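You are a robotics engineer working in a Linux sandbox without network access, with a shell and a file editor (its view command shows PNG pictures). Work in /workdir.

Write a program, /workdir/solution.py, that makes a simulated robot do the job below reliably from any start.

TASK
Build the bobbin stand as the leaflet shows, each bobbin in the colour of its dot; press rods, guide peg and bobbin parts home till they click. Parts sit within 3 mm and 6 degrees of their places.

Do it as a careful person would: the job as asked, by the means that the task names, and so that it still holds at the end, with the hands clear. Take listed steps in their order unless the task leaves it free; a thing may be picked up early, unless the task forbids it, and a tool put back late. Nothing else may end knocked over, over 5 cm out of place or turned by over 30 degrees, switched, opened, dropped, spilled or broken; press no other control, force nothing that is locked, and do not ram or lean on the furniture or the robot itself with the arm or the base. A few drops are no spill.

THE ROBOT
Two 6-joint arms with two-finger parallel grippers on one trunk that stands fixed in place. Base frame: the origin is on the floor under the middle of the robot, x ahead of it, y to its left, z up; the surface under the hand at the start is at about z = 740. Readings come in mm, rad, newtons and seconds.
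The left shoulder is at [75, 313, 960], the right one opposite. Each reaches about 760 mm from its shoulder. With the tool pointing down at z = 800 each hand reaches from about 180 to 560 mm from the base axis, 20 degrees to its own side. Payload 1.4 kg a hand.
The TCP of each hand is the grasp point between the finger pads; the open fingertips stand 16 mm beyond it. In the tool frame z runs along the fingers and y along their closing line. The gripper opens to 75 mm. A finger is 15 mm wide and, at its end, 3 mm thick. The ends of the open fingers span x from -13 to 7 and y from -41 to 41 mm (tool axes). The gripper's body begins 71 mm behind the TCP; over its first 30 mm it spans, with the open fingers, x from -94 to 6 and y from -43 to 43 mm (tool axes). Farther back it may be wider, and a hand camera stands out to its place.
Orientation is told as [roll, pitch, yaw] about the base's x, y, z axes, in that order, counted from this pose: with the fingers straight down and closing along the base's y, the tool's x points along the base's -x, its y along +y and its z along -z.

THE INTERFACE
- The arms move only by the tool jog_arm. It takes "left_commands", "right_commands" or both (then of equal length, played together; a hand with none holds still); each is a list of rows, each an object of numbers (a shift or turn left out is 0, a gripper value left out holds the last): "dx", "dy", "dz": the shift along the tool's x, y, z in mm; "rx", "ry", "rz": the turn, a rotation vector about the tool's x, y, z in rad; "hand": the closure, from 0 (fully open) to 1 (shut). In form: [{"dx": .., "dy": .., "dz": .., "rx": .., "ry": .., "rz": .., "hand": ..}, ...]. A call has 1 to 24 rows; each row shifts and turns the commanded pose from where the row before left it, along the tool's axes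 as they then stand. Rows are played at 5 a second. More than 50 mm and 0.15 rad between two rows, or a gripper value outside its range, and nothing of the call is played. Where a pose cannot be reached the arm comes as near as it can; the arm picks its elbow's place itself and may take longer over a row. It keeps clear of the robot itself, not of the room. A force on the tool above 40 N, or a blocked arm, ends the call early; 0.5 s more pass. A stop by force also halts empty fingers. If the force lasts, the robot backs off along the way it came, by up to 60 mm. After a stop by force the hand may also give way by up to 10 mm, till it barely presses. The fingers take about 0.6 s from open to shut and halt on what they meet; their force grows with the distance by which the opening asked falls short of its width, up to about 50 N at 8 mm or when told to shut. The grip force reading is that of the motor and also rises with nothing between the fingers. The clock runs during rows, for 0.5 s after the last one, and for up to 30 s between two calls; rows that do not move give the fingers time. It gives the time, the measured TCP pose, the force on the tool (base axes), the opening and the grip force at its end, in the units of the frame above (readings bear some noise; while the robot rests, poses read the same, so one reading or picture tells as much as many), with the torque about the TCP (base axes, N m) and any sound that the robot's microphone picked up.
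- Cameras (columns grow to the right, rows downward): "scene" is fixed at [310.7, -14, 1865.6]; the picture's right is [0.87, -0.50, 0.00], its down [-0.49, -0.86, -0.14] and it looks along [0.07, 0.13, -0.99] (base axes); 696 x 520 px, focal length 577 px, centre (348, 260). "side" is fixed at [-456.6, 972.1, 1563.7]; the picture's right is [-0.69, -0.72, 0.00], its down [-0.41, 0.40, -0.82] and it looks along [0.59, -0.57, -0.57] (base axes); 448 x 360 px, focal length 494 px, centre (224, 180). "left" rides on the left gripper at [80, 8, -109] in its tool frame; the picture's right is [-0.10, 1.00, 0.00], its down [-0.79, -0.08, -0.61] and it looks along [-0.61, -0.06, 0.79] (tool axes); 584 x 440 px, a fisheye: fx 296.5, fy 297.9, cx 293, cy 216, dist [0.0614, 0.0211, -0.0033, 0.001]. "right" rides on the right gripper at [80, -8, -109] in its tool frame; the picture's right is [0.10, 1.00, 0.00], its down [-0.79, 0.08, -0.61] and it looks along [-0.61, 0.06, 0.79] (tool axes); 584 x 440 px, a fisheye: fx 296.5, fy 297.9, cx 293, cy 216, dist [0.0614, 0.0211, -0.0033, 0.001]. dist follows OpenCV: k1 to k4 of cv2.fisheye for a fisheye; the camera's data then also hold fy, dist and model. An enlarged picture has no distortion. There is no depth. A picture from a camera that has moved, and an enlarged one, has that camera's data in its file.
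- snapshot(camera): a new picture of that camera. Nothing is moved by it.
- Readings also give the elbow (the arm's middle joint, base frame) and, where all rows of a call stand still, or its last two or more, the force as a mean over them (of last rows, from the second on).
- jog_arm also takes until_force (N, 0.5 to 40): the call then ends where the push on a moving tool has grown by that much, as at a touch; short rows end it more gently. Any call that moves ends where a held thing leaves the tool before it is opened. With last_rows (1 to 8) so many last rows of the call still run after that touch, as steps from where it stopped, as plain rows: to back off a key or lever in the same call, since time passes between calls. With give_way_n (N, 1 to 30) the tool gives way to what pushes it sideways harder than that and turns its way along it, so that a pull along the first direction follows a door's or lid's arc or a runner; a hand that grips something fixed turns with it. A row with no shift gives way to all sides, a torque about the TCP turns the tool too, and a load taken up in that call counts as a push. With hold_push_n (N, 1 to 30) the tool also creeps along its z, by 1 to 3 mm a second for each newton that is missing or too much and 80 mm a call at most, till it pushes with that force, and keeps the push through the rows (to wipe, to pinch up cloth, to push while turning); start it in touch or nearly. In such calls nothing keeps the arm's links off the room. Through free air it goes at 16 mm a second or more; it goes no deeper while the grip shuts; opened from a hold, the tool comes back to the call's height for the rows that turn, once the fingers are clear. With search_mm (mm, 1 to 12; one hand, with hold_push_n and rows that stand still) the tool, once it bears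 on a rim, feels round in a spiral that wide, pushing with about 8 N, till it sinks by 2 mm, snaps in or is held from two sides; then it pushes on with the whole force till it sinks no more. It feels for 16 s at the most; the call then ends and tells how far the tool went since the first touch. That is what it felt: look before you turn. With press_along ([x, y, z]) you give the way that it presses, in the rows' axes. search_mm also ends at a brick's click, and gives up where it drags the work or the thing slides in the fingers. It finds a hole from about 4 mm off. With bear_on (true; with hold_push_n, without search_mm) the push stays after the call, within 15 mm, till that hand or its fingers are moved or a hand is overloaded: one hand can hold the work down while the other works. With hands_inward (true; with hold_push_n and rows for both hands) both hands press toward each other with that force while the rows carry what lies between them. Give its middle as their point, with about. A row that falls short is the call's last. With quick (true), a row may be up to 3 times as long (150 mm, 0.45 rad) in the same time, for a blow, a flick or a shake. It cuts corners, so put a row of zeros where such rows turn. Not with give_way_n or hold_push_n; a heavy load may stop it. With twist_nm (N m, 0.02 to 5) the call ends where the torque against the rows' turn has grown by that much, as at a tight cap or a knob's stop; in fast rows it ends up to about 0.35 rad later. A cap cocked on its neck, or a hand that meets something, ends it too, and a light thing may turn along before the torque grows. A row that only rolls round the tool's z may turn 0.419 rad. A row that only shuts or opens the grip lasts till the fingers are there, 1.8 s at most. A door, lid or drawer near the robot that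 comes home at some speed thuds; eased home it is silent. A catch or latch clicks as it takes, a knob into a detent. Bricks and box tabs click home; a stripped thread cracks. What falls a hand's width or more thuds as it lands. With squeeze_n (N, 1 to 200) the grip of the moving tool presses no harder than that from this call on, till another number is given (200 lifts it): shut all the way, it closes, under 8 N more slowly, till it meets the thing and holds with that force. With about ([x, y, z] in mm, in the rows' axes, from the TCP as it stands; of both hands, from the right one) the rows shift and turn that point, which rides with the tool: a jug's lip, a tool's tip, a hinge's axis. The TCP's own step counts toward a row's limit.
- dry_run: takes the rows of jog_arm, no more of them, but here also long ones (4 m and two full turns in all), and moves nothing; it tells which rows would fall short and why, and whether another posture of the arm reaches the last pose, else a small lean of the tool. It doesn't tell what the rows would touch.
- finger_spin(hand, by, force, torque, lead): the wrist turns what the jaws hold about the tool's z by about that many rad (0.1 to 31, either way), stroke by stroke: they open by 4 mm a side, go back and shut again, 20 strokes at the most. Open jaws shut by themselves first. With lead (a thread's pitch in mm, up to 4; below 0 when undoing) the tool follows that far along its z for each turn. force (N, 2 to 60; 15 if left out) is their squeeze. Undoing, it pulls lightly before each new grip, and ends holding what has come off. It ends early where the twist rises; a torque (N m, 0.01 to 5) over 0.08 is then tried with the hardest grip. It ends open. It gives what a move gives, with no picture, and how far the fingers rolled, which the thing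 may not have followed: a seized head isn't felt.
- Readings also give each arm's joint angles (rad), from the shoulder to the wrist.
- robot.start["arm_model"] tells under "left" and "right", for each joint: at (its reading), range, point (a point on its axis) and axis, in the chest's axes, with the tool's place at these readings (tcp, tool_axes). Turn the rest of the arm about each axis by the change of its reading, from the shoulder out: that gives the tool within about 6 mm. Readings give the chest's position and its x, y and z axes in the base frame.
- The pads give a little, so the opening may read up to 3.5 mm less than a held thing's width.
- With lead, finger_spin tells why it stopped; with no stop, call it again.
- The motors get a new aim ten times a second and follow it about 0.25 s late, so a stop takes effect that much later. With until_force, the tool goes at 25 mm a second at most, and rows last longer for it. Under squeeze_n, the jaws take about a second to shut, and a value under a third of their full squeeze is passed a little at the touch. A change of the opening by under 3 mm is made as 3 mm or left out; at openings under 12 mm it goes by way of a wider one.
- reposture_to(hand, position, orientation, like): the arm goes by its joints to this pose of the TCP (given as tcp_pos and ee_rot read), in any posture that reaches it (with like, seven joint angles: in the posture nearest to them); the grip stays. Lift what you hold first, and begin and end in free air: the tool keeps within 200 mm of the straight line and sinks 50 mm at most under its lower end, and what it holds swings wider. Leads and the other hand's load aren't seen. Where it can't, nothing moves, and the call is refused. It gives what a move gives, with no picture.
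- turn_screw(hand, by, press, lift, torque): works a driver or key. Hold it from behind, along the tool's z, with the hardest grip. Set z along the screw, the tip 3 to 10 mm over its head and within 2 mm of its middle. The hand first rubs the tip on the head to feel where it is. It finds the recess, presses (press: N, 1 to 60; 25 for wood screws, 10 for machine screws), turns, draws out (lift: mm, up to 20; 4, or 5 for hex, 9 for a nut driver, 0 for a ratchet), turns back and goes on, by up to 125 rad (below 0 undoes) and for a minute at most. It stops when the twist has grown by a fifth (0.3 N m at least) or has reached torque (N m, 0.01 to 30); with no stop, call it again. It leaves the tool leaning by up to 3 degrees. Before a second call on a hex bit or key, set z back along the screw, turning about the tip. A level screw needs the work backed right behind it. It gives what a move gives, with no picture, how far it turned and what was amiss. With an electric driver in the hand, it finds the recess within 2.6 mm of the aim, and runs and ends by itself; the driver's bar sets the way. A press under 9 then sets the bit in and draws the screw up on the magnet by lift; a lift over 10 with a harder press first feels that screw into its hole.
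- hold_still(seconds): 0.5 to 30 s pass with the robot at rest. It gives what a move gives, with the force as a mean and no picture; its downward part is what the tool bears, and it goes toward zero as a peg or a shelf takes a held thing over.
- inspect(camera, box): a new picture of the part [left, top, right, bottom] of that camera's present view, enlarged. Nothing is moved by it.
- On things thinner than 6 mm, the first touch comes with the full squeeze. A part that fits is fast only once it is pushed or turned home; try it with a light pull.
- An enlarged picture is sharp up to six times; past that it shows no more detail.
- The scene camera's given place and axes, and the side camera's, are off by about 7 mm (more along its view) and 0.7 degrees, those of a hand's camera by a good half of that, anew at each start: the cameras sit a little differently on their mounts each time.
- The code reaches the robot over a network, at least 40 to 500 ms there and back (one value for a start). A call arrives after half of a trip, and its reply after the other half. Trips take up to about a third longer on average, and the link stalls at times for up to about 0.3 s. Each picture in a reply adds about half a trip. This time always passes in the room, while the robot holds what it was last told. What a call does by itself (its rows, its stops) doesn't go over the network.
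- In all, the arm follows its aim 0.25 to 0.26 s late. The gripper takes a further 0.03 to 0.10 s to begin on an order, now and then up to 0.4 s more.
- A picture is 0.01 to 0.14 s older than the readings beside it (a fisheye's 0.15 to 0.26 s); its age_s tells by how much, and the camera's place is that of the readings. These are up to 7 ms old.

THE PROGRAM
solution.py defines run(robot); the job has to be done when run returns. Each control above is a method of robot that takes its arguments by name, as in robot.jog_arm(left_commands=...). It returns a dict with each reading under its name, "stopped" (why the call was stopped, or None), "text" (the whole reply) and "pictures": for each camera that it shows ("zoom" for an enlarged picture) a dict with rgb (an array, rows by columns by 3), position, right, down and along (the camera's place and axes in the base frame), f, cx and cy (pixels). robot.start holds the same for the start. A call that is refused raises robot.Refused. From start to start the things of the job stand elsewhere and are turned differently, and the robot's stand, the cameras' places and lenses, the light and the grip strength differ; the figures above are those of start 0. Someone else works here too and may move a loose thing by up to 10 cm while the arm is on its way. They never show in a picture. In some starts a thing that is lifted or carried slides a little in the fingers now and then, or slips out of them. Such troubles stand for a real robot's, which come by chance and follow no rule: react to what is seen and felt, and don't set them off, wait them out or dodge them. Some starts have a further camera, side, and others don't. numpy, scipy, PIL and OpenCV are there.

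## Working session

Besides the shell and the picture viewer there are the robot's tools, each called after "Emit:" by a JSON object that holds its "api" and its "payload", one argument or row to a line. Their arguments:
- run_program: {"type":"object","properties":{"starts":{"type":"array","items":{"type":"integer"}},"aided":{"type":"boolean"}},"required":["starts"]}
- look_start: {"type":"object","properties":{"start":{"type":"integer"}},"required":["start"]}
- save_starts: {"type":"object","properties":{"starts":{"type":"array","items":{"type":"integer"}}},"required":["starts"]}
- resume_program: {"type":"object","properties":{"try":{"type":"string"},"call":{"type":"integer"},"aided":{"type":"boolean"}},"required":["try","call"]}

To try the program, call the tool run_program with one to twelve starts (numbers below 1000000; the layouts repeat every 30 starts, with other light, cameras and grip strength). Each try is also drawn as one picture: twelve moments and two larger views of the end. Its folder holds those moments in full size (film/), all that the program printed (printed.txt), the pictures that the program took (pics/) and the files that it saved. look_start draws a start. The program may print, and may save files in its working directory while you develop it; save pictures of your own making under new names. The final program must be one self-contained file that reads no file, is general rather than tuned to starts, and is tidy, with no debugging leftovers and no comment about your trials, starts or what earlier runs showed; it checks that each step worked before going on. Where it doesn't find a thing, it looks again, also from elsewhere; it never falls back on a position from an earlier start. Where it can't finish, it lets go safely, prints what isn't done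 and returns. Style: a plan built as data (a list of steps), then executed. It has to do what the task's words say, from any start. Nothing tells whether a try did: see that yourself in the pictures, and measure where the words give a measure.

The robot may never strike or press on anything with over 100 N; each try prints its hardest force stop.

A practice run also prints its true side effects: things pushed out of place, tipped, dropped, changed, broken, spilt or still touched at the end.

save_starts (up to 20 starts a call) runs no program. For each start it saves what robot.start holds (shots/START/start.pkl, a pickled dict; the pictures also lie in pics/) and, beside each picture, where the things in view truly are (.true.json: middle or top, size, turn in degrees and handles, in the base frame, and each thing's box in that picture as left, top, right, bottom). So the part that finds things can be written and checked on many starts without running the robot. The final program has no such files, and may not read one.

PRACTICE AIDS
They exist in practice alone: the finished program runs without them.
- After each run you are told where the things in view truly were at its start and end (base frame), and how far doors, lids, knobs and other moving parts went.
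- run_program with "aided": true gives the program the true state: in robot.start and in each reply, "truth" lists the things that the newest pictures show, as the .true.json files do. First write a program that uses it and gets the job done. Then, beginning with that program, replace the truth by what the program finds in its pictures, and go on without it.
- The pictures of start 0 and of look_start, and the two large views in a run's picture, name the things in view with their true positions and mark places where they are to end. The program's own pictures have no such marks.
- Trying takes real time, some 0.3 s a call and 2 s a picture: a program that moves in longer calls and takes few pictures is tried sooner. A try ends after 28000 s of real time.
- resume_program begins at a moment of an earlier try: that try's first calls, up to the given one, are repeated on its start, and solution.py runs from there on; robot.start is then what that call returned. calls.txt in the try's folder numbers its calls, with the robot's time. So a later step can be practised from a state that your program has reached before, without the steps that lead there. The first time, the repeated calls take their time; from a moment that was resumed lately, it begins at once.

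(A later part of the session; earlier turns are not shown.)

```bash
cd /workdir && cat src/f_arm.py src/h_plan.py
```

```text
# ---------------------------------------------------------------------- arms

UNFIXED = np.eye(4)


class Trouble(Exception):
    """A step did not work out; it may be tried again."""


class Rig:
    """The robot with both arms, whose state follows every reply. The arms keep berth mm more from each other than from things."""

    def __init__(self, robot):
        self.robot, self.clicks, self.berth = robot, 0, 35.0
        self.arms = [Arm(self, name) for name in SIDES]
        self.note(robot.start)

    def note(self, reply):
        for arm in self.arms:
            arm.read(reply)
        self.clicks += any(word in str(reply.get("heard")) for word in ("snap", "click"))
        self.time = reply["time"]
        self.reply = reply  #dev
        if reply.get("heard") or reply.get("stopped"): trace("!!", reply["time"], reply.get("heard"), reply["stopped"])  #dev
        return reply

    def call(self, tool, **arguments):
        try:
            return self.note(getattr(self.robot, tool)(**arguments))
        except self.robot.Refused as refusal:
            raise Trouble(f"{tool} was refused: {refusal}")

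    def lens(self, name):
        view = View(self.robot.start["pictures"][name])
        view.mat = mat_tone(view)
        return view

    def look(self, name, lens, points=None):
        """A new view through the named camera's lens, enlarged on the points if there are any."""
        if points is None:
            picture = self.robot.snapshot(camera=name)["pictures"][name]
        else:
            pixels = lens.project(points)
            half = np.minimum(max(np.ptp(pixels, axis=0).max() / 2 + 12, 50), lens.size / 2)
            middle = np.clip((pixels.min(0) + pixels.max(0)) / 2, half, lens.size - half)
            box = [int(v) for v in (*(middle - half), *(middle + half))]
            picture = self.robot.inspect(camera=name, box=box)["pictures"]["zoom"]
        return View(picture, lens.camera, [arm.body() for arm in self.arms], lens.mat)


class Arm:
    """An arm and its camera. tool is the tool's true pose, with what the last look found amiss (fix) put right.

    The robot aims at the posture wish + lead, where lead makes up for the joints' friction.
    """

    def __init__(self, rig, name):
        self.rig, self.name, self.side = rig, name, SIDES[name]
        self.q, self.way, self.fix = None, 0.0, UNFIXED
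        self.held = self.load = None
        self.lens = rig.lens(name)
        self.model = ArmModel(self.side, inv(self.told(rig.robot.start)) @ self.lens.camera)

    def told(self, reply):
        turn = Rotation.from_euler("xyz", reply[f"{self.name}_ee_rot"]).as_matrix()
        return pose(turn @ FINGERS_DOWN, reply[f"{self.name}_tcp_pos"])

    def read(self, reply):
        q = joints(self.side, self.told(reply))
        if np.isnan(q).any():
            q = np.delete(reply[f"{self.name}_joint angles"], 2)
        before, self.q, self.width = self.q, q, reply[f"{self.name}_grip_width"]
        self.force = np.array(reply.get(f"{self.name}_mean force", reply[f"{self.name}_ft_force"]))  #dev
        if before is None:
            self.rebase(np.zeros(6))
        else:
            self.way = np.clip(self.way + (q[0] - before[0]) / 0.0015, -1, 1)
            self.update()

    def update(self, fix=None):
        self.fix = self.fix if fix is None else fix
        flex = self.model.sag * STIFFNESS * (self.wish + self.lead - self.q)
        self.tool = self.fix @ self.model.tool(self.q - flex, self.way)

    @property
    def other(self):
        return self.rig.arms[self is self.rig.arms[0]]

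    def body(self):
        return Body(gripper_shape(round(self.width)), self.tool)

    def bulk(self):
        """The arm's links and what the hand holds, as bodies."""
        links = [Body(Shape().hull((axis[:, None] + BALL).reshape(-1, 3)), np.eye(4)) for axis in self.model.links(self.q)]
        return links + ([Body(self.load.shape, self.tool @ self.load.pose)] if self.load else [])

    def points(self, T):
        """Points all over the arm and its load with the tool at T, for the other arm to keep away from."""
        hand = [PALM.skin[::6], fingers(FINGER.skin[::3], self.width)]
        if self.load:
            hand.append(apply(self.load.pose, self.load.shape.skin[::6]))
        links = np.vstack(self.model.links(np.nan_to_num(self.model.rough(T))))
        return np.r_[apply(T, np.vstack(hand)), (links[:, None] + BALL).reshape(-1, 3)]

    def look(self, points=None):
        self.lens.camera = self.tool @ self.model.mount
        return self.rig.look(self.name, self.lens, points)

    def rebase(self, lead):
        """Takes the posture that the arm has for the one that it was sent to."""
        self.wish, self.lead, self.trim = self.q, lead, np.zeros(6)
        self.update()

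    def jog(self, rows, **options):
        reply = self.rig.call("jog_arm", **{f"{self.name}_commands": rows}, **options)
        if reply["stopped"]:
            self.rebase(np.zeros(6))
        return reply

    def play(self, postures, rest=0, **options):
        """Moves through postures and rests for some rows. A row that falls short leaves the aim somewhere along it."""
        postures = np.array([*postures, *[postures[-1]] * rest]) + self.trim
        for first in range(0, len(postures), 24):
            wishes, leads = [self.wish, *postures[first:first + 24]], [self.lead]
            for change in np.diff(wishes, axis=0):
                leads.append(np.clip(leads[-1] + 1.5 * change, -FRICTION, FRICTION))
            aims = [forward(self.side, q) for q in np.add(wishes, leads)]
            steps = [untwist(inv(A) @ B).round(6).tolist() for A, B in zip(aims, aims[1:])]
            reply = self.jog([dict(zip(("dx", "dy", "dz", "rx", "ry", "rz"), step)) for step in steps], **options)
            if reply["stopped"]:
                break
            shortfall = "".join(str(reply[key]) for key in reply if "reach" in key)
            row = int(re.findall(r"\d+", shortfall + " 1")[0])
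            self.wish, self.lead = (np.mean(wishes[row - 1:row + 1], 0), leads[row]) if shortfall else (wishes[-1], leads[-1])
            self.update()
            if shortfall:
                trace("SHORT", shortfall, self.tool[:3, 3], self.other.tool[:3, 3], self.q)  #dev
                self.rig.berth = min(self.rig.berth + 15 * ("other arm" in shortfall), 80)
                raise Trouble(f"the {self.name} arm fell short")
        return reply

    def posture(self, T):
        q = self.model.readings(inv(self.fix) @ T, self.way)
        if leeway(q) < -0.15:
            raise Trouble(f"the {self.name} arm cannot reach there")
        return q

    def follow(self, path, speed=44):
        """Goes through free air along a list of postures, starting and ending gently."""
        fine = np.vstack([between(self.side, a, b, speed / 4, speed / 1400) for a, b in zip(path, path[1:])])
        marks, last, self.fix = [0], len(fine) - 1, UNFIXED
        while marks[-1] < last:
            marks.append(marks[-1] + int(np.clip(min(marks[-1] + 2, (last - marks[-1]) / 2), 1, 4)))
        self.rebase(self.lead)
        check(self.play(fine[marks], rest=1))
        trace("  followed", (1000 * (self.wish - self.q)).round())  #dev
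        self.rebase(self.lead)

    def straight(self, *tools, step=15, rest=0, **options):
        """Moves the tool along straight lines through the given poses."""
        postures = []
        for A, B in zip((self.fix @ self.model.tool(self.wish - self.trim, self.way), *tools), tools):
            change = untwist(inv(A) @ B)
            count = int(max(norm(change[:3]) / step, norm(change[3:]) / 0.08)) + 1
            postures += [self.posture(blend(A, B, (i + 1) / count)) for i in range(count)]
        return self.play(postures, rest, **options)

    def settle(self, T, mm, points=np.zeros((1, 3)), tries=6):
        """Goes to the pose T and corrects the aim until points that ride with the tool are in place."""
        for _ in range(tries):
            check(self.straight(T))
            miss = inv(self.tool) @ T
            off = norm(apply(miss, points) - points, axis=1).max()
            trace("settle", deg(untwist(miss)), off)  #dev
            if off < mm and norm(untwist(miss)[3:]) < 0.015 * mm:
                return
            self.trim = np.clip(self.trim + 0.4 * (self.posture(T) - self.q), -0.02, 0.02)
        if off > mm + 3:
            self.trim = np.zeros(6)
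            raise Trouble(f"something is in the way of the {self.name} hand")

    def push(self, T, point, *forces):
        """Holds the pose T while a point of the tool exerts one force after another."""
        q, aims = self.posture(T), [self.wish - self.trim]
        for force in np.array(forces) @ T[:3, :3] @ forward(self.side, q)[:3, :3].T:
            aims += [*between(self.side, aims[-1], self.model.strained(q, point, force), 8, 0.04)]
            aims.append(aims[-1])
        return self.play(aims[1:], rest=1)

    def open(self, width):
        """Sets the fingers to an opening; 0 grips."""
        return self.jog([{"hand": float(np.clip(1 - width / 75, 0, 1))}, {}])


def check(reply):
    if reply["stopped"]:
        raise Trouble(f"a move was stopped: {reply['stopped']}")


# ------------------------------------------------------- grasps and stances

ROD_TOP = 130.0
BACK_OFF, HOVER = 50.0, 30.0
Grasp = namedtuple("Grasp", "pose width merit")
Stance = namedtuple("Stance", "score tool opening")
Move = namedtuple("Move", "score arm grasp pick place target")
# A pose of a part, how far it has to go straight up from there, and the force (N) that presses it if this is its seat.
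Spot = namedtuple("Spot", "pose rise force", defaults=(0,))


class Kind:
    """A sort of part: its shape, how it may be held, and the turns that leave it unchanged.

    lift is how far it has to rise straight up from where it lies.
    """

    def __init__(self, name, shape, grasps, spins=36, two_ended=False, lift=16):
        self.name, self.shape, self.lift = name, shape, lift
        self.height = shape.corners[:, 2].max()
        self.middle = UP * self.height / 2
        self.grasps = [g for g in grasps if PALM.gap(apply(g.pose, shape.skin), 9) > 5]
        turns = [flat(0, 0, 0, a) for a in np.arange(spins) * 2 * np.pi / spins]
        flipped = [pose(rot(EX * np.pi), 2 * self.middle) @ T for T in turns if two_ended]
        self.turns = np.array(turns + flipped)


def grasp(tilt, contact, at, width, merit):
    """The upright part's point at is held at the pads' point contact, the tool leaning by tilt degrees."""
    upright = pose(tool_pose((0, 0, 0), 0, np.radians(tilt))[:3, :3].T, contact)
    return Grasp(upright @ shift(*-np.asarray(at, float)), width, merit)


def end_grasps(length, contact, merit):
    """Grasps of a lying part between its two ends."""
    return [Grasp(pose(rot(EX * a), contact) @ shift(0, 0, -length / 2), length, merit) for a in (np.pi / 2, -np.pi / 2)]


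def tip_drop(tilt, contact):
    """How far the fingertips reach below the contact point of a tool that leans by tilt degrees."""
    down = np.sin(np.radians(tilt)) * EX + np.cos(np.radians(tilt)) * UP
    return ((FINGER.corners - contact) @ down).max()


def boss_grasps(width):
    """Grasps of the boss on top of a disc, with the fingertips just above the disc."""
    contacts = [(tilt, np.array([3.5 if tilt > 25 else 1.0, 0, 13])) for tilt in (-35, -25, -15, 0, 15, 25, 35, 42, 49, 55, 62)]
    return [grasp(tilt, c, UP * (19 + tip_drop(tilt, c)), width, -(tilt / 70) ** 2) for tilt, c in contacts]


TILTS = (-60, -50, -40, -25, -10, 10, 25, 35, 45, 55, 62, 70)
CROSSWISE = (-120, -105, -90, -75, 80, 90, 105, 120, 130, 140)
ROD_GRASPS = [grasp(t, (0, 0, 4), UP * h, 8, -h / 150 - ((t - 35) / 60) ** 2) for t in TILTS for h in (60, 80, 105, 130)]
ROD_GRASPS += [grasp(t, (x, 0, 13.5), UP * h, 8, -2) for h in (74, 110)
               for t, x in ((62, -3), (70, -3), (90, 1), (-75, 5), (-60, 5), (-50, 5))]
CORE_GRASPS = [grasp(t, (0, 0, 6), UP * h, 33, -((t - 20) / 90) ** 2 - h / 100) for t in TILTS for h in (35, 48)]
CORE_GRASPS += [grasp(t, (0, 0, z), UP * h, 33, -1 - (z + h) / 50) for t in (-75, 80, 90) for z in (6, 11) for h in (35, 56)]
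CORE_GRASPS += end_grasps(70, (0, 0, 4), -3)[:1]
PEG_GRASPS = [grasp(t, c, UP * (h + tip_drop(t, c)), 18, merit) for t in TILTS for h, merit in ((16, 0), (44, -1))
              for c in [np.array([-4.0, 0, 8] if t > 0 else [1.0, 0, 11])]]
PEG_GRASPS += [grasp(t, (1 + 2 * (t > 110), 0, z), UP * h, 18, merit - (z - 11) / 4)
               for t in CROSSWISE for z in (11, 13.5) for h, merit in ((21, 0), (54, -1))]
PEG_GRASPS += end_grasps(61, (1, 0, 10), -1.5) + end_grasps(61, (3, 0, 12), -2)
RAIL_GRASPS = [grasp(t, (1, 0, 8), (x, 0, 3 + tip_drop(t, (1, 0, 8))), 22, -(x / 70) ** 2 - (t / 70) ** 2)
               for t in (-35, -20, 0, 15, 30, 45, 55) for x in range(-88, 89, 22)]

PEG_KIND = Kind("guide peg", PEG, PEG_GRASPS)
ROD_KIND = Kind("rod", ROD, ROD_GRASPS, two_ended=True, lift=40)
WHORL_KIND = Kind("whorl", WHORL, boss_grasps(15.6))
CORE_KIND = Kind("core", CORE, CORE_GRASPS, two_ended=True)
END_KIND = Kind("end", END, boss_grasps(24.4), lift=22)
RAIL_KIND = Kind("rail", RAIL, RAIL_GRASPS, spins=2)


class Planner:
    """Finds how a part gets from where it lies to its seat, by way of a resting place if need be."""

    def __init__(self, bench, clutter, kind, holds):
        self.bench, self.clutter, self.kind, self.holds = bench, clutter, kind, holds

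    def stance(self, arm, hold, spot):
        """The best way for an arm to hold a part at a spot, or None."""
        tools = spot.pose @ self.kind.turns @ inv(hold.pose)
        lean = np.abs(tools[:, 2, 1])
        lowest = (tools[:, 2, :3] @ fingers(FINGER.corners, hold.width).T).min(1) + tools[:, 2, 3]
        tools = tools[(lean < 0.6) & (lowest > self.clutter.floor)]
        if not len(tools):
            return None
        lifts = np.linspace(0, spot.rise, int(spot.rise / 25) + 2)
        paths = np.stack([shift(0, 0, up) @ tools for up in lifts] + [tools @ shift(0, 0, -BACK_OFF * k) for k in (0.5, 1)], 1)
        postures = arm.model.rough(paths)
        room = leeway(postures).min(1)
        wring = np.nan_to_num((postures[:, 0, 4] - np.pi / 2) ** 2 + 0.3 * postures[:, 0, 5] ** 2)
        hopes = 6 * np.minimum(room - 0.35, 0) - 0.3 * wring - 8 * tools[:, 2, 1] ** 2
        for flop in self.bench.flops:
            hopes -= 1.5 * np.exp(-(((tools - flop) / (0.5, 0.5, 0.5, 40)) ** 2).sum((1, 2)))
        best = None
        for i in sorted(np.flatnonzero(room > 0.06), key=lambda i: -hopes[i]):
            for spare, cost in ((24, 0), (14, 0.3), (8, 0.8)):
                if best and hopes[i] - cost <= best.score:
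                    break
                slack, opening = 6.0, min(hold.width + spare, 75)
                for k, T in enumerate(paths[i]):
                    if slack > 0:
                        slack = self.clutter.slack(arm.model, T, hold.width if 0 < k < len(lifts) else opening, enough=slack, graze=9)
                score = hopes[i] - cost - 1.5 * (1 - slack / 6) ** 2
                if slack > 0 and spot.force:
                    score -= ramp(self.bench.room_to_press(arm, tools[i], hold.pose[:3, 3], 0.85 * spot.force), 3, -15) * 2
                if slack > 0 and (not best or score > best.score):
                    best = Stance(score, tools[i], opening)
        return best

    def stances(self, spot, among=None):
        """The stance for each of the holds that has one at a spot."""
        lowest = apply(spot.pose, self.kind.shape.corners)[:, 2].min()
        self.clutter.floor = min(self.bench.support(*apply(spot.pose, self.kind.middle)[:2]), TRAY, lowest)
        found = {i: self.stance(*self.holds[i], spot) for i in (range(len(self.holds)) if among is None else among)}
        return {i: s for i, s in found.items() if s}

    def ease(self, stances):
        return max((s.score + self.holds[i][1].merit for i, s in stances.items()), default=-np.inf)

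    def move(self, picks, places, target):
        moves = [Move(self.holds[i][1].merit + picks[i].score + places[i].score, *self.holds[i], picks[i], places[i], target)
                 for i in picks.keys() & places.keys()]
        return max(moves, key=lambda m: m.score, default=None)

    def direct(self, picks, target):
        return self.move(picks, self.stances(target, picks), target)

    def by_rest(self, picks, seat, rests):
        """The move to the best resting place, scored with the move from there to the seat, or None."""
        places, best = self.stances(seat), None
        if not (picks and places):
            return None
        ideal = self.ease(picks) + self.ease(places)
        for count, rest in enumerate(rests):
            if best and best.score > ideal - 0.5 - count / 10:
                break
            first = self.direct(picks, rest)
            second = first and self.direct(places, rest)
            if second and (not best or first.score + second.score > best.score):
                best = first._replace(score=first.score + second.score)
        return best

    def first_move(self, picks, seat, rests):
        """The first move on the best way to the seat, or None."""
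        move = self.direct(picks, seat)
        if move and move.score > -4.5:
            return move
        detour = self.by_rest(picks, seat, rests)
        return detour if not move or detour and detour.score - 1 > move.score else move


def viewpoints(arm, target, distances, elevations, count=4000):
    """Tool poses within easy reach whose camera looks past the fingers at the target."""
    low, high = np.transpose([distances, np.radians(elevations), (-np.pi, np.pi), (0.08, 0.36), (-0.35, 0.35)])
    distance, elevation, azimuth, above, aside = np.random.default_rng(0).uniform(low, high, (count, 5)).T
    sight = np.c_[np.cos(elevation) * np.cos(azimuth), np.cos(elevation) * np.sin(azimuth), -np.sin(elevation)]
    angles = np.c_[azimuth + aside, elevation + above - np.pi / 2]
    tools = np.tile(np.eye(4), (count, 1, 1))
    tools[:, :3, :3] = Rotation.from_euler("ZY", angles).as_matrix() @ FINGERS_DOWN
    tools[:, :3, 3] = target - sight * distance[:, None] - tools[:, :3, :3] @ arm.model.mount[:3, 3]
    return tools[leeway(arm.model.rough(tools)) > 0.2]


def parking(arm):
    """Tool poses on an arm's own side, the handiest first."""
    spots = itertools.product((310, 230), (310, 390, 470), (1010, 1100, 1190), (0, 0.6, 1.2), (0.45, 1.0))
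    tools = np.array([tool_pose((x, y * arm.side, z), yaw * arm.side, tilt) for x, y, z, yaw, tilt in spots])
    postures = arm.model.rough(tools)
    order = np.argsort(norm(postures - postures[0], axis=1))
    return tools[order][leeway(postures[order]) > 0.15]


def in_sight(arm, T, points, bodies=()):
    """Which of the points the hand's camera sees with the tool at T."""
    camera = T @ arm.model.mount
    seen = arm.lens.shows(arm.lens.project(points, camera), 15)
    for body in (Body(gripper_shape(round(arm.width)), T), *bodies):
        if seen.any():
            seen &= ~body.hides(camera[:3, 3], points, 1.0)
    return seen
```

```bash
cd /workdir && cat src/i_bench.py
```

```text
# ----------------------------------------------------------------- the bench

Tray = namedtuple("Tray", "shape template middle wall kinds")
TRAYS = {"left": Tray(DISC_TRAY, RIM_TEMPLATE, (415, 405), 290, (WHORL_KIND, END_KIND)),
         "right": Tray(CORE_TRAY, RACK_TEMPLATE, (390, -290), 245, (PEG_KIND, ROD_KIND, CORE_KIND, RAIL_KIND))}
PLANK_FEATURES = np.array([*ROD_HOLES, *DOTS, PEG_HOLE, *(PLANK.corners[PLANK.corners[:, 2] == 0])])
ON_TABLE = spread((6, 6, 0.1), (0.02, 0.02, 3))
ABOVE_ALL = 905.0
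PEG_BODY = 37.0


class Part(Body):
    """A part to be fitted. While it is lost, its pose is the last one known, if any; near is where it is sought first."""

    def __init__(self, kind, colour, at=None):
        super().__init__(kind.shape, at, pivot=kind.middle)
        self.kind, self.colour, self.lost, self.seated, self.views = kind, colour, at is None, False, []
        self.near = next(tray.middle for tray in TRAYS.values() if kind in tray.kinds)

    def __str__(self):
        return f"{self.colour or ''} {self.kind.name}".strip()

    @property
    def middle(self):
        return apply(self.pose, self.kind.middle)

    @property
    def spot(self):
        return Spot(self.pose, self.kind.lift)


def around(points, reach):
    points = np.atleast_2d(points)[:, :2]
    return np.array([points.min(0) - reach, points.max(0) + reach])


def still(bodies):
    """Copies of bodies that only hide things."""
    return [Body(b.shape, b.pose) for b in bodies]


class Bench:
    """What is known of the table, and the moves and looks that keep it known. flops are poses of a tool that did not work."""

    def __init__(self, rig, parts):
        self.rig, self.arms, self.parts, self.scene = rig, rig.arms, parts, rig.lens("scene")
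        self.plank, self.fixtures, self.flops = None, {"stand": Body(STAND, np.eye(4))}, []
        left, right = (arm.tool[1, 3] for arm in self.arms)
        self.walls = {"right": min(-425, right - 70), "left": max(600, left + 70)}

    def standing(self, *without):
        """All things on the table but the given ones and those in a hand."""
        without = [None, *without, *(arm.held for arm in self.arms)]
        return [b for b in (self.plank, *self.fixtures.values(), *self.parts) if b not in without and b.pose is not None]

    def built(self):
        return [part for part in self.parts if part.seated]

    def loose(self):
        return [part for part in self.parts if not part.seated and all(part is not arm.held for arm in self.arms)]

    def clutter(self, *without, beside=None, passes=()):
        """All but the given things, beside an arm that stays where it is or passes some poses."""
        points = np.vstack([apply(b.pose, b.shape.skin) for b in self.standing(*without)])
        floor = TRAY if TRAYS.keys() <= self.fixtures.keys() else ABOVE_ALL
        other = np.vstack([beside.points(T) for T in (beside.tool, *passes)]) if beside else []
        return Clutter(points, sorted(self.walls.values()), floor, other, self.rig.berth)

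    def support(self, x, y):
        """The height of the surface at a spot."""
        tops = [(self.plank, (135, 60), PLANK_TOP)] + [(self.fixtures.get(name), (130, 170), TRAY) for name in TRAYS]
        return next((z for body, size, z in tops if body and (np.abs(apply(inv(body.pose), (x, y, z))[:2]) < size).all()), TABLE)

    def room_to_press(self, arm, T, point, force):
        """The room (mm) that is left to the robot's body by the pose to aim at for pressing down with a force."""
        q = arm.model.strained(arm.model.rough(T), point, -force * UP)
        body = apply(self.fixtures["stand"].pose, STAND.skin)
        return min(room_around(body, arm.model.tool(q), arm.model.links(q)[1], 30, None, 10, -30) + 4, 300 * leeway(q))

    def rests(self, part, clear_of=None):
        """Free spots on which a part could be set down and that are handy for both arms."""
        points = self.clutter(part).points
        spots = patch(150, 400, 16, 41, (450, 50))
        spots = spots[spots[:, 1] > self.walls["right"] + 120]
        room = cdist(spots, points[points[:, 2] < 950, :2]).min(1)
        effort = np.max([norm(spots - column(side)[:2], axis=1) for side in SIDES.values()], 0) - 3 * np.minimum(room, 80)
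        effort[room < 30] = np.inf
        if clear_of:
            effort[norm(spots - clear_of.middle[:2], axis=1) < 170] = np.inf
        for _ in range(12):
            if np.isinf(effort).all():
                return
            x, y = spots[effort.argmin()]
            effort[norm(spots - (x, y), axis=1) < 70] = np.inf
            for lie in LIES[part.kind]:
                for yaw in lie.yaws[::len(lie.yaws) // 9 + 1]:
                    at = flat(x, y, self.support(x, y), yaw) @ lie.pose
                    if part.shape.gap(apply(inv(at), points), 12) >= 12:
                        yield Spot(at, part.kind.lift)

    def planner(self, part, absent=(), holder=None):
        """A planner for all holds of a part, or for the one that a holder has on it."""
        holds = [(holder, Grasp(holder.load.pose, holder.width + 1, 0))] if holder else itertools.product(self.arms, part.kind.grasps)
        return Planner(self, self.clutter(part, *absent), part.kind, list(holds))

    def blockers(self, part):
        """A small set of loose parts without which a part could be taken."""
        near = [p for p in self.loose() if p is not part and not p.lost and norm(p.middle - part.middle) < 220]
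        near.sort(key=lambda p: -norm(p.middle[:2] - part.middle[:2]))

        def ease(absent):
            planner = self.planner(part, absent)
            return planner.ease(planner.stances(part.spot))

        enough = ease(near) - 2.5
        for other in list(near):
            if ease([p for p in near if p is not other]) > enough:
                near.remove(other)
        return near[::-1] if np.isfinite(enough) else []

    # Moving about

    def way_to(self, arm, T, margin, berth=np.inf):
        clutter = self.clutter(beside=arm.other)
        clutter.berth = min(clutter.berth, berth)
        return clutter.route(arm.model, arm.q, arm.posture(T), arm.width, arm.load, margin)

    def make_room(self, arm, *tools):
        """Parks the other arm if it is near one of the tool's poses."""
        points, enough = arm.other.points(arm.other.tool), self.rig.berth + 10
        for T in tools:
            links = arm.model.links(np.nan_to_num(arm.model.rough(T)))[1]
            if room_around(points, T, links, arm.width, arm.load, enough) < enough - 1:
                return self.park(arm.other, *tools)

    def travel(self, arm, T, make_way=True):
        """Takes the tool through free air to the pose T."""
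        if make_way:
            self.make_room(arm, T)
        for margin, berth in ((20, np.inf), (12, np.inf), (12, 25), (6, 25), (6, 10)):
            path = self.way_to(arm, T, margin, berth)
            if path:
                return arm.follow(path)
            if make_way:
                self.park(arm.other, T)
        raise Trouble(f"there is no free way for the {arm.name} arm")

    def park(self, arm, *passes):
        """Takes an arm to its own side, clear of the other and of the poses that this will pass."""
        clutter = self.clutter(beside=arm.other, passes=passes)
        for T in parking(arm):
            if clutter.slack(arm.model, T, arm.width, arm.load, 20) >= 19.9:
                if norm(arm.tool[:3, 3] - T[:3, 3]) > 25:
                    self.travel(arm, T, make_way=False)
                return
        raise Trouble(f"the {arm.name} arm cannot get out of the way")

    def overlook(self, arm, spots):
        """Pictures of spots on the table, each from as steeply above as the arm can get."""
        views = []
        for x, y in spots:
            target, clutter = np.array([x, y, TRAY]), self.clutter(beside=arm.other)
            clutter.floor = ABOVE_ALL
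            tools = viewpoints(arm, target, (260, 400), (40, 90), 2000)
            sight = target - (tools @ arm.model.mount)[:, :3, 3]
            effort = np.abs(arm.model.rough(tools) - arm.q).max(1)
            for T in tools[np.argsort(norm(sight[:, :2], axis=1) + 0.5 * norm(sight, axis=1) + 40 * effort)]:
                if clutter.slack(arm.model, T, arm.width, enough=20) >= 20:
                    self.travel(arm, T)
                    views.append(arm.look())
                    break
        return views

    def watch(self, arm, points, passes):
        """Puts the hand where it sees the points beside the other hand, which is at the first of the poses it passes."""
        holder, middle = arm.other, points.mean(0)
        tools = np.r_[[arm.tool], viewpoints(arm, middle, (170, 420), (10, 55), 12000)]
        sight = middle - (tools @ arm.model.mount)[:, :3, 3]
        hopes = 2 * np.abs(unit(sight[:, :2]) @ unit(holder.tool[:2, 1])) - norm(sight, axis=1) / 300 - np.abs(unit(sight)[:, 2])
        hopes[0] += 0.4
        clutter = self.clutter(beside=holder, passes=passes)
        covers = [Body(gripper_shape(round(holder.width)), passes[0]), *self.standing()]
        features, good = apply(self.plank.pose, PLANK_FEATURES), []
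        for i in np.argsort(-np.nan_to_num(hopes, nan=-9)):
            if len(good) >= 60 or len(good) >= 4 and sorted(good)[-4][0] > hopes[i]:
                break
            if clutter.slack(arm.model, tools[i], arm.width, enough=20) >= (20 if i else 12):
                hidden = 1 - in_sight(arm, tools[i], points, covers).mean()
                good.append((hopes[i] - 3 * hidden - 0.1 * max(8 - in_sight(arm, tools[i], features).sum(), 0), i))
        for hope, i in sorted(good, reverse=True)[:6]:
            trace("watch", hope, i, tools[i][:3, 3])  #dev
            path = i and self.way_to(arm, tools[i], 14)
            if path:
                arm.follow(path)
            if path or i == 0:
                return

    # The plank, and the arms' errors

    def align_plank(self, view, near, latitude=ON_TABLE, covers=()):
        """The plank with its edges laid on those in a view, starting from the pose near."""
        plank = Body(PLANK, near, latitude)
        built = [Body(p.shape, near @ inv(self.plank.pose) @ p.pose) for p in self.built()]
        align([view], [plank, *built, *covers], reaches=(14, 5, 3, 2), search=True)
        trace("plank", plank.match, plank.seen)  #dev
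        return plank

    def spot_plank(self, view, region, latitude=ON_TABLE):
        """The plank as a view shows it somewhere in the region, or None."""
        hits = Survey([view]).search(PLANK_TEMPLATE, degrees(0, 360, 4), region)
        found = [(score, self.align_plank(view, flat(x, y, PLANK_TOP, yaw), latitude))
                 for score, x, y, yaw in hits if score >= hits[0][0] - 0.15]
        score, plank = max(found, key=lambda hit: hit[0] + hit[1].match)
        trace("  spotted", score, plank.match, plank.seen)  #dev
        return plank if plank.seen > 60 and plank.match > (0.6 if score > 0.55 else 0.72) else None

    def find_plank(self):
        """Looks for the plank from above, moving the arms aside if it is not seen in its place; tells whether it has moved."""
        nearest_first = sorted(self.arms, key=lambda arm: abs(arm.tool[1, 3]))
        for arm in (None, *nearest_first):
            if arm:
                self.park(arm)
            view = self.rig.look("scene", self.scene)
            plank = self.plank and self.align_plank(view, self.plank.pose, covers=sum((a.bulk() for a in self.arms), []))
            if plank and plank.match > 0.65 and plank.seen > 90:
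                break
        else:
            plank = self.spot_plank(view, [(180, -280), (700, 380)])
        if not plank:
            raise Trouble("the plank is not to be seen")
        self.plank = self.plank or Body(PLANK, plank.pose)
        move = plank.pose @ inv(self.plank.pose)
        features = apply(self.plank.pose, PLANK_FEATURES)
        trace("  plank moved by", norm(apply(move, features) - features, axis=1).max())  #dev
        if norm(apply(move, features) - features, axis=1).max() < 4:
            return False
        for body in (self.plank, *self.built()):
            body.pose = move @ body.pose
        return True

    def find_leaflet(self):
        x0, y0 = self.plank.pose[:2, 3]
        survey = Survey([self.rig.look("scene", self.scene)])
        score, x, y, yaw = survey.search(LEAFLET_TEMPLATE, degrees(-24, 25, 3), [(x0 + 140, -250), (900, 400)], 1)[0]
        self.fixtures["leaflet"] = Body(LEAFLET, flat(x - 5, y, TABLE, yaw) if score > 0.5 else shift(x0 + 165, y0, TABLE))

    def fit_mount(self, arm):
        """Finds how the camera sits on the hand from the fingers' edges in its picture; tells how well."""
        view = arm.look()
        fingers, view.riders = Body(finger_outline(arm.width), arm.tool, spread(3, 0.5)), []
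        align([view], [fingers], reaches=(20, 6, 3, 2), search=True)
        trace("mount", arm.name, fingers.match, deg(untwist(inv(arm.tool) @ fingers.pose)))  #dev
        return fingers.match, inv(fingers.pose) @ view.camera

    def calibrate(self, arm, count=8):
        """Learns the arm's errors by looking at the plank from unlike postures."""
        self.park(arm.other)
        self.find_plank()
        arm.model.looks, mounts = [], []
        features = apply(self.plank.pose, PLANK_FEATURES)
        tools = viewpoints(arm, self.plank.pose[:3, 3], (240, 400), (25, 88))
        postures = arm.model.rough(tools) * (1.5, 1.5, 1.5, 1, 1, 0.7)
        novelty = 99 - np.abs(tools[:, 2, 3] - 1000) / 100
        clutter = self.clutter(beside=arm.other)
        while len(arm.model.looks) < count:
            i = novelty.argmax()
            if novelty[i] <= 0 or len(mounts) > len(arm.model.looks) + 4:
                raise Trouble(f"the {arm.name} hand cannot make out the plank")
            novelty[i] = 0
            if in_sight(arm, tools[i], features).sum() < 9 or clutter.slack(arm.model, tools[i], 75, enough=25) < 25:
                continue
            novelty = np.minimum(novelty, norm(postures - postures[i], axis=1))
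            self.travel(arm, tools[i])
            mounts.append(self.fit_mount(arm))
            arm.model.mount = max(mounts, key=lambda m: m[0])[1]
            view = arm.look()
            seen = self.spot_plank(view, around(self.plank.pose[:3, 3], 70), spread(8, 3))
            if seen:
                arm.model.learn(arm.q, arm.way, view.camera, seen)
                misfit = arm.model.solve(self.plank.pose)
                trace("calibrate", arm.name, deg(untwist(inv(self.plank.pose) @ seen.pose)), misfit)  #dev
                arm.update()
        if self.find_plank():
            raise Trouble("the plank has moved")
        self.fixtures["stand"].pose = shift(*np.mean([a.model.values[:2] for a in self.arms if a.model.looks], 0), 0)

    # The trays and the loose parts

    def survey(self, arm, spots=(), sought=(), guesses=()):
        """Finds the tray on an arm's side with its parts, and looks for the sought parts at further spots too."""
        tray, yaws = TRAYS[arm.name], degrees(0, 360, 2)
        covers = [b for b in (self.fixtures["stand"], self.fixtures["leaflet"], self.plank)]
        self.park(arm.other)
        arm.open(75)
        views = self.overlook(arm, [*spots, tray.middle])
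        _, x, y, _ = Survey(views, covers).search(tray.template, yaws, around(tray.middle, 170), 1)[0]
        views += self.overlook(arm, np.add([(-100, 100), (-100, -100), (80, -100), (80, 100)], (x, y)))
        score, x, y, yaw = Survey(views, covers).search(tray.template, yaws, around(tray.middle, 220), 1)[0]
        found = Body(tray.shape, flat(x, y, TABLE, yaw), spread((4, 4, 0.5), (0.1, 0.1, 1.5)))
        fit(views, found, covers)
        trace("tray", score, found.match, x, y, np.degrees(yaw))  #dev
        if score < 0.4 or found.match < 0.5:
            raise Trouble(f"the {arm.name} tray is not to be seen")
        if arm.name not in self.fixtures:
            self.walls[arm.name] = arm.side * max(arm.side * y + tray.wall, 420)
        self.fixtures[arm.name] = Body(tray.shape, found.pose)
        region = around([(x - 130, y - 130), (x + 130, y + 130), *spots], 170)
        if tray.shape is CORE_TRAY:
            guesses = [*guesses, *(Part(ROD_KIND, None, found.pose @ shift(*hole)) for hole in RACK_HOLES)]
        parts = [p for p in self.loose() if p in sought or p.kind in tray.kinds
                 and (p.lost or ((p.middle[:2] > region[0]) & (p.middle[:2] < region[1])).all())]
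        self.recognise(views, region, parts, guesses)
        for part in parts:
            if part.kind is PEG_KIND and not part.lost:
                self.examine(arm, part)

    def recognise(self, views, region, parts, guesses):
        """Gives each of the parts the best place in the region at which its colours and edges show."""
        covers = still([*self.fixtures.values(), *self.built()])
        survey, scored = Survey(views, covers), [(1.0, guess) for guess in guesses]
        for kind, colour in dict.fromkeys((p.kind, p.colour) for p in parts):
            for lie in LIES[kind]:
                for score, x, y, yaw in survey.search(lie.template, lie.yaws, region, 3, colour):
                    turns = (0, np.pi) if kind is PEG_KIND else (0,)
                    scored += [(score, Part(kind, colour, flat(x, y, self.support(x, y), yaw + turn) @ lie.pose))
                               for turn in turns if score > 0.5]
        for _, guess in scored:
            guess.spread = spread((4, 4, 3), 10 if guess.kind is PEG_KIND else 2 if guess.kind is ROD_KIND else 5)
            fit(views, guess, covers)
        for part in parts:
            part.lost = True
        for score, guess in sorted(scored, key=lambda s: -s[0] - s[1].match):
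            part = next((p for p in parts if p.lost and str(p) == str(guess)), None)
            taken = any(norm(p.middle - guess.middle) < 22 for p in self.parts if not p.lost)
            trace("  guess", str(guess), score, guess.match, guess.middle, "taken" if taken else "" if part else "spare")  #dev
            if part and not taken and guess.match > 0.45:
                part.pose, part.lost, part.views = guess.pose, False, []
        show("survey", views, [*(Body(p.shape, p.pose, 1) for p in parts if not p.lost), *covers])  #dev

    def hunt(self, part, guesses):
        """Looks for a lost part near where it last was, then all over the table."""
        near = part.near if part.pose is None else part.middle[:2]
        arms = sorted(self.arms, key=lambda arm: norm(near - column(arm.side)[:2]))
        rounds = [(arms[0], ring(70, near, 3))]
        rounds += [(arm, patch(150, 230, 3, 3, (400, 220 * arm.side))) for arm in arms]
        for arm, spots in rounds:
            self.survey(arm, spots, [part], copy.deepcopy(guesses))
            if not part.lost:
                return
        raise Trouble(f"the {part} is not to be found")

    def examine(self, arm, peg):
        """Tells from a close look from above which end of the lying peg is which."""
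        views = self.overlook(arm, [peg.middle[:2]])
        views += [arm.look(peg.middle + patch(45, 45, 2, 2) @ np.eye(2, 3)) for _ in views]
        reverse = shift(0, 0, 2 * PEG_BODY) @ pose(rot(EX * np.pi))
        probes = [Body(PEG, peg.pose @ turn, spread(4, 8), peg.kind.middle) for turn in (np.eye(4), reverse)]
        for probe, view in itertools.product(probes, views):
            align([view], [probe, *still(self.standing(peg))], reaches=(16, 6, 3), search=True)
        best = max(probes, key=lambda probe: probe.match)
        trace("examine", *(p.match for p in probes), deg(untwist(inv(peg.pose) @ best.pose)))  #dev
        show("examine", views[1:], [best])  #dev
        peg.pose, peg.lost = best.pose, best.match < 0.45

    def sharpen(self, arm, part, mm, turn):
        """Corrects the pose of a part from an enlarged picture."""
        view = arm.look(apply(part.pose, part.shape.corners))
        probe = Body(part.shape, part.pose, spread(mm, turn), part.kind.middle)
        bodies, older = [probe, *still(self.standing(part))], part.views[-2:]
        align([view], bodies, reaches=(24, 8, 3), search=True)
        match = probe.match
        align([view, *older], bodies, [([v], spread(0.8, 0.2)) for v in older], reaches=(8, 3, 2))
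        trace("sharpen", str(part), match, probe.match, probe.seen, deg(untwist(inv(part.pose) @ probe.pose)))  #dev
        show("sharpen", [view], bodies)  #dev
        if match < 0.4:
            raise Trouble(f"the {part} is not where it was")
        part.pose = probe.pose
        part.views.append(view)

    def look_round(self, arm, part):
        """Finds a part again from nearby, and makes sure that the loose parts around it have stayed in place."""
        view = arm.look()
        probe = Body(part.shape, part.pose, spread((6, 6, 2.5), 6), part.kind.middle)
        align([view], [probe, *still(self.standing(part))], reaches=(24, 8, 3), search=True)
        trace("round", probe.match, probe.seen, probe.pose[:3, 3] - part.pose[:3, 3])  #dev
        part.pose = probe.pose
        for other in self.loose():
            if other is not part and not other.lost and norm(other.middle - part.middle) < 180:
                probe = Body(other.shape, other.pose, spread(3, 2), other.kind.middle)
                align([view], [probe, *still(self.standing(other))], reaches=(12, 4, 2), search=True)
                trace("  neighbour", str(other), probe.match, probe.seen)  #dev
                if probe.seen > 40 and probe.match < 0.3:
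                    other.lost = True
                    raise Trouble(f"the {other} is not where it was")

    def measure(self, part, at, focus):
        """Aligns both hands' cameras with the stand, and a part that is near the pose at with both."""
        groups = {arm: [arm.look(), arm.look(focus)] for arm in self.arms}
        stand = [Body(b.shape, b.pose, FIXED) for b in (self.plank, *self.built())]
        probe = Body(part.shape, at, None, part.kind.middle)
        for arm, group in groups.items():
            told, latitude = group[0].camera, spread(2.5, 0.5) if arm.fix is UNFIXED else spread(1, 0.25)
            align(group[:1], [*stand, probe], [(group, latitude)], reaches=(14 if arm.fix is UNFIXED else 6, 4), search=True)
            change = untwist(inv(told) @ group[0].camera)
            if change @ np.linalg.solve(latitude, change) > 20:
                trace("  implausible", arm.name, deg(change))  #dev
                group[0].camera = group[1].camera = told
            if arm.held:
                probe.pose = group[0].camera @ inv(told) @ at
        probe.spread, views = spread(1.5, 2), sum(groups.values(), [])
        align(views, [*stand, probe], [(group, spread(0.7, 0.15)) for group in groups.values()], reaches=(16, 6, 3, 2), search=True)
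        trace("measure", probe.match, probe.seen, stand[0].match, stand[0].seen, *(deg(untwist(inv(a.tool) @ g[0].camera @ inv(a.model.mount))).round(1) for a, g in groups.items()))  #dev
        show("measure", views, [*stand, probe])  #dev
        found = sum(b.match * b.seen for b in stand) > 0.35 * sum(b.seen for b in stand)
        for arm, group in groups.items():
            arm.update(group[0].camera @ inv(arm.tool @ arm.model.mount) @ arm.fix if found and probe.match > 0.45 else UNFIXED)
        if not found:
            raise Trouble("the stand is not where it was")
        return probe
```

```bash
cd /workdir && cat dev/xt.py dev/fake.py dev/x13.py dev/ed.py dev/trace.py; cat build.py tr.sh; cat src/hh_lies.py
```

```text
CALLS=[0]
def tilt_of(T): return round(np.degrees(np.arctan2(-T[2,0],-T[2,2])))
class Counted:
    def __init__(s,r): s.r=r; s.Refused=r.Refused; s.start=dict(r.start)
    def __getattr__(s,k):
        def f(**a):
            CALLS[0]+=1; return getattr(s.r,k)(**a)
        return f
def named_():
    N={k:v for k,v in globals().items() if isinstance(v,(Shape,Kind)) or isinstance(v,type) and v.__module__==Shape.__module__ or v is FIXED or v is UNFIXED}
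    N.update({f'PLAN{i}':s for i,s in enumerate(PLAN)}); return N
def checkpoint(job):
    ids={id(v):k for k,v in named_().items()}
    class P(pickle.Pickler):
        def persistent_id(s,o):
            if isinstance(o,Counted): return 'robot'
            if isinstance(o,np.ndarray) and o.size>100000: return 'big'
            return ids.get(id(o))
    with open(f'c{CALLS[0]:04d}.pkl','wb') as f: P(f).dump(job)
    trace('CHECKPOINT',CALLS[0],'cpu',round(time.process_time()))
def unpickle(folder,call,R=None):
    N=named_(); N.update(robot=R,big=None)
    class U(pickle.Unpickler):
        def persistent_load(s,k): return N[k]
    job=U(open(f'/workdir/runs/{folder}/c{call:04d}.pkl','rb')).load()
    for p in job.bench.parts: p.views=[]
    return job
def restore(robot,folder,call):
    CALLS[0]=call; return unpickle(folder,call,Counted(robot))
run_=run
PATIENCE=4000
def run(robot): run_(Counted(robot))
# offline smoke test: ideal arms, no vision, no contact
exec(open('dev/lib.py').read()); exec(open('dev/trace.py').read()); exec(open('dev/xt.py').read())
from truth import things
import traceback, builtins
TR=[]
def trace(*a): TR.append(a)
def checkpoint(j): pass
def show(*a): pass
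class Fake:
    class Refused(Exception): pass
    def __init__(s,st):
        s.start=pickle.load(open(f'shots/{st}/start.pkl','rb')); s.T={n:readT(s.start,n) for n in SIDES}; s.w={n:75. for n in SIDES}; s.t=0; s.n=0
    def jog_arm(s,**k):
        s.n+=1
        for n in SIDES:
            for r in k.get(n+'_commands',[]):
                v=np.array([r.get(c,0) for c in ("dx","dy","dz","rx","ry","rz")]); s.t+=.2
                if norm(v[:3])>50 or norm(v[3:])>.15: raise s.Refused(f'row too long {v}')
                s.T[n]=s.T[n]@twist(v)
                if 'hand' in r: s.w[n]=75*(1-r['hand']) if r['hand']<1 else s.job.errand.move.grasp.width-1
        s.t+=.7; out=dict(time=s.t,stopped=None)
        for n in SIDES: out.update({n+'_tcp_pos':s.T[n][:3,3],n+'_ee_rot':Rotation.from_matrix(s.T[n][:3,:3]@FINGERS_DOWN).as_euler('xyz'),n+'_grip_width':s.w[n],n+'_ft_force':[0,0,0],n+'_joint angles':np.zeros(7)})
        return out
FRICTION=FRICTION*0
Bench.find_plank=lambda s: False
Bench.look_round=Bench.sharpen=Hand.feel=lambda *a: None
def measure(s,part,at,focus): p=Body(part.shape,at); p.match=1; return p
Bench.measure=measure
def hunt(s,part,guesses): part.lost=False
Bench.hunt=hunt
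def push(s,T,point,*forces):
    f=-forces[-1][2]
    if f>=12 or s.held.kind is END_KIND and f==4 and np.random.rand()<.4: s.rig.clicks+=1
    return dict(stopped=None)
Arm.push=push
def layout(s):
    r=Fake(s); T=things(s); job=r.job=Job(r); b=job.bench; b.parts=[]
    if s==0: T.append(dict(name='bobbin core tray',centre=[328,-178,755],yaw=-93))
    b.plank=Body(PLANK,true_pose([t for t in T if 'plank' in t['name']][0])); b.rig.look=lambda *a: b.scene; b.find_leaflet()
    for t in T:
        k=true_kind(t['name'])
        if k: b.parts.append(Part(k,t['name'].split()[0] if k in (WHORL_KIND,CORE_KIND,END_KIND) else None,true_pose(t)))
        elif 'tray' in t['name']: n='right' if 'core' in t['name'] else 'left'; b.fixtures[n]=Body(TRAYS[n].shape,true_pose(t))
    if 'right' not in b.fixtures:
        rods=np.array([p.middle for p in b.parts if p.kind is ROD_KIND]); rods=rods[np.argsort(-rods[:,1])]; y=heading(rods[-1]-rods[0]); b.fixtures['right']=Body(CORE_TRAY,flat(*rods[1,:2],740,y)@shift(30,-120,0))
    if 'left' not in b.fixtures:
        P=np.array([p.middle for p in b.parts if p.kind in (WHORL_KIND,END_KIND)]); b.fixtures['left']=Body(DISC_TRAY,flat(*(P.min(0)+P.max(0))[:2]/2,740,np.pi/2))
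    for n in SIDES: b.walls[n]=SIDES[n]*max(SIDES[n]*b.fixtures[n].pose[1,3]+TRAYS[n].wall,420)
    for st in PLAN:
        if sum(suits(p,st) for p in b.parts)<sum(x.kind is st.kind and x.colour==st.colour for x in PLAN):
            p=Part(st.kind,st.colour,job.seat(st)); job.todo.remove(st)
    return r,job
if __name__=='__main__':
  for s in map(int,sys.argv[1:]):
    TR.clear(); r,job=layout(s); t0=time.process_time(); lines=[]
    def print(*a): lines.append(' '.join(map(str,a)))
    try: job.work()
    except Trouble as t: lines.append('GIVE UP '+str(t))
    except Exception: traceback.print_exc()
    job.stand_clear()
    hopes=[a[1] for a in TR if a[0]=='watch']
    builtins.print(s,'cpu',round(time.process_time()-t0),'t',round(r.t),'jogs',r.n,'todo',len(job.todo),'watch',len(hopes),np.percentile(hopes,[0,10,50]).round(1),[l for l in lines if not l.startswith('seated')],flush=True)
def run(robot):
    rig=Rig(robot); rng=np.random.default_rng(1); out=[]
    def row(A,B): return dict(zip(("dx","dy","dz","rx","ry","rz"),untwist(inv(A)@B).tolist()))
    class Nom(ArmModel):
        USUAL=ArmModel.USUAL*0
    clutter=Clutter(STAND.skin,(-np.inf,np.inf),0)
    for S,M in (rig.arms,rig.arms[::-1]):
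        S.follow([S.q,joints(S.side,tool_pose((330,420*S.side,1030),0.3*S.side,.45))])
        M.follow([M.q,joints(M.side,tool_pose((380,250*M.side,1000),0,.45))])
        model=Nom(M.side,M.model.mount); n=0; A0=M.aim; q0=joints(M.side,A0)
        while n<250:
            A=tool_pose((rng.uniform(150,400),M.side*rng.uniform(-150,560),rng.uniform(750,930)),rng.uniform(-3.1,3.1),rng.uniform(-1.1,1.4)); d=unit(rng.normal(0,.5,3)+(1,0,.3))
            As=[shift(*d*k)@A for k in np.linspace(102,0,18)]; Q=joints(M.side,np.array(As))
            if leeway(Q).min()<.06 or np.abs(np.diff(Q,axis=0)).max()>.2 or clutter.slack(model,As[0],50,enough=40)<30 or clutter.slack(model,A,50,enough=40)>10: continue
            l=[A0,*(forward(M.side,q) for q in np.linspace(q0,Q[0],7)[1:-1]),*As]
            try: rep=robot.dry_run(**{M.name+'_commands':[row(a,b) for a,b in zip(l,l[1:])]})
            except robot.Refused as e: continue
            out.append((M.side,l[1:],M.width,rep['text'])); n+=1
    pickle.dump(out,open('dry.pkl','wb'))
def sub(f,a,b):
    f='/workdir/src/'+f if '/' not in f else f
    s=open(f).read(); assert s.count(a)==1,(f,s.count(a),a); open(f,'w').write(s.replace(a,b))
def block(f,first,upto,new):
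    f='/workdir/src/'+f; s=open(f).read(); a=s.index(first); b=s.index(upto,a+1) if upto else len(s); open(f,'w').write(s[:a]+new+s[b:])
import pickle, time
np.set_printoptions(precision=2, suppress=True, linewidth=170)
def deg(v): return np.r_[v[:3],np.degrees(v[3:])]
def trace(*a):
    with open('trace.txt','a') as f: print(*[round(x,2) if isinstance(x,float) else x for x in a],file=f)
def draw(v,bodies,k=1,col=None,box=None):
    im=cv2.resize(np.clip(v.rgb[...,::-1],0,255).astype(np.uint8),None,fx=k,fy=k,interpolation=cv2.INTER_CUBIC)
    for i,b in enumerate(bodies):
        if b.spread is None or not (b.shape.rings or b.shape.lines or b.shape.flanks): continue
        P,u,n,g=visible_edges(v,b,bodies)
        for p in u: cv2.circle(im,tuple(int(x*16) for x in (p+.5)*k-.5),12,col or [(0,255,0),(255,255,0),(0,255,255),(0,0,255)][i%4],-1,cv2.LINE_AA,4)
    return im
SHOT=[0]
def show(tag,views,bodies):
    SHOT[0]+=1; trace('   pic',SHOT[0]); ims=[draw(v,bodies) for v in views]; H=max(i.shape[0] for i in ims)
    if len(ims)>4: ims=[cv2.resize(i,None,fx=.7,fy=.7,interpolation=cv2.INTER_AREA) for i in ims]; H=ims[0].shape[0]
    cv2.imwrite(f'v{SHOT[0]:03d}_{tag.replace(" ","_")}.jpg',np.hstack([np.pad(i,((0,H-i.shape[0]),(0,0),(0,0))) for i in ims]),[1,88])
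def true_pose(t):
    n=t['name']; c=np.array(t['centre']); y=np.radians(t['yaw'])
    if 'plank' in n: return flat(*c[:2],770,y)
    if 'tray' in n: return flat(*c[:2],740,y)
    return flat(*c,y)@pose(rot(-EX*np.radians(t['tilt'])))@shift(0,0,-t['size'][2]/2)
def true_kind(n):
    return next((k for k in (ROD_KIND,CORE_KIND,PEG_KIND,WHORL_KIND,END_KIND,RAIL_KIND) if n.endswith(k.name)),None)
LOG=[]
#!/usr/bin/env python3
"""build.py [final | dev files...]: concatenates src/ into solution.py"""
import glob, sys
text=''.join(open(f).read() for f in sorted(glob.glob('/workdir/src/[a-z]*_*.py')))
if sys.argv[1:]==['final']:
    text=''.join(l for l in text.splitlines(True) if not l.rstrip().endswith('#dev'))
else:
    text+='\n'+open('/workdir/dev/trace.py').read()+''.join('\n'+open(f).read() for f in sys.argv[1:])
compile(text,'solution.py','exec'); open('/workdir/solution.py','w').write(text); print(len(text.splitlines()),'lines')
#!/bin/bash
# tr.sh run_startN [from-pattern] [lines] : compact trace
sed -n "/${2:-.}/,\$p" /workdir/runs/$1*/trace.txt | grep -v -e '^settle' -e '^lift' -e 'spare$' -e 'taken$' | sed 's/  */ /g; s/\[ /[/g; s/ \]/]/g' | awk '/^ pic/{printf " #%s",$2;next}{printf "\n%s",$0}' | cut -c1-150 | head -${3:-60}; echo


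# ------------------------------------------------------ how loose parts rest

Lie = namedtuple("Lie", "pose yaws template")
ON_SIDE = pose(rot(EY * np.pi / 2))
HUB, DISC_FACE, AROUND_DISC = ring(8.5, n=8), ring(24), ring(37)
LIES = {
    WHORL_KIND: [Lie(np.eye(4), [0], [(None, 762, DISC_FACE, 1), (None, 762, AROUND_DISC, -0.8), ("white", 774, HUB, -0.7)])],
    END_KIND: [Lie(np.eye(4), [0], [(None, 762, DISC_FACE, 0.6), (None, 762, AROUND_DISC, -0.8), ("white", 774, HUB, 0.5)])],
    CORE_KIND: [Lie(np.eye(4), [0], [(None, 805, ring(12.5), 1), (None, 805, ring(26), -1)]),
                Lie(shift(-35, 0, 16.5) @ ON_SIDE, degrees(0, 180, 7.5),
                    [(None, 762, np.r_[patch(22, 11, 5, 3), patch(31, 6, 2, 2)], 1), (None, 762, border(41, 23, 6, 3), -1)])],
    PEG_KIND: [Lie(shift(-30, 0, 9) @ ON_SIDE, degrees(0, 360, 10),
                   [("ivory", 756, np.r_[patch(4, 5, 2, 2, (-11, 0)), patch(3, 5, 2, 2, (23, 0)), patch(6, 2, 3, 2, (6, 0))], 1),
                    ("ivory", 756, border(31, 15, 7, 2, (5, 0)), -1)])],
    RAIL_KIND: [Lie(np.eye(4), degrees(0, 180, 2), [("beech", 762, patch(101, 7, 14, 2), 1), ("beech", 762, patch(95, 20, 10, 2), -0.6),
                                                    ("beech", 762, patch(113, 5, 2, 2), -0.4)])],
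    ROD_KIND: [Lie(shift(-74, 0, 4) @ ON_SIDE, degrees(0, 180, 2), [("steel", 748, patch(70, 1.5, 14, 2), 1),
                                                                    ("steel", 748, border(84, 12, 10, 1), -1)])]}
```

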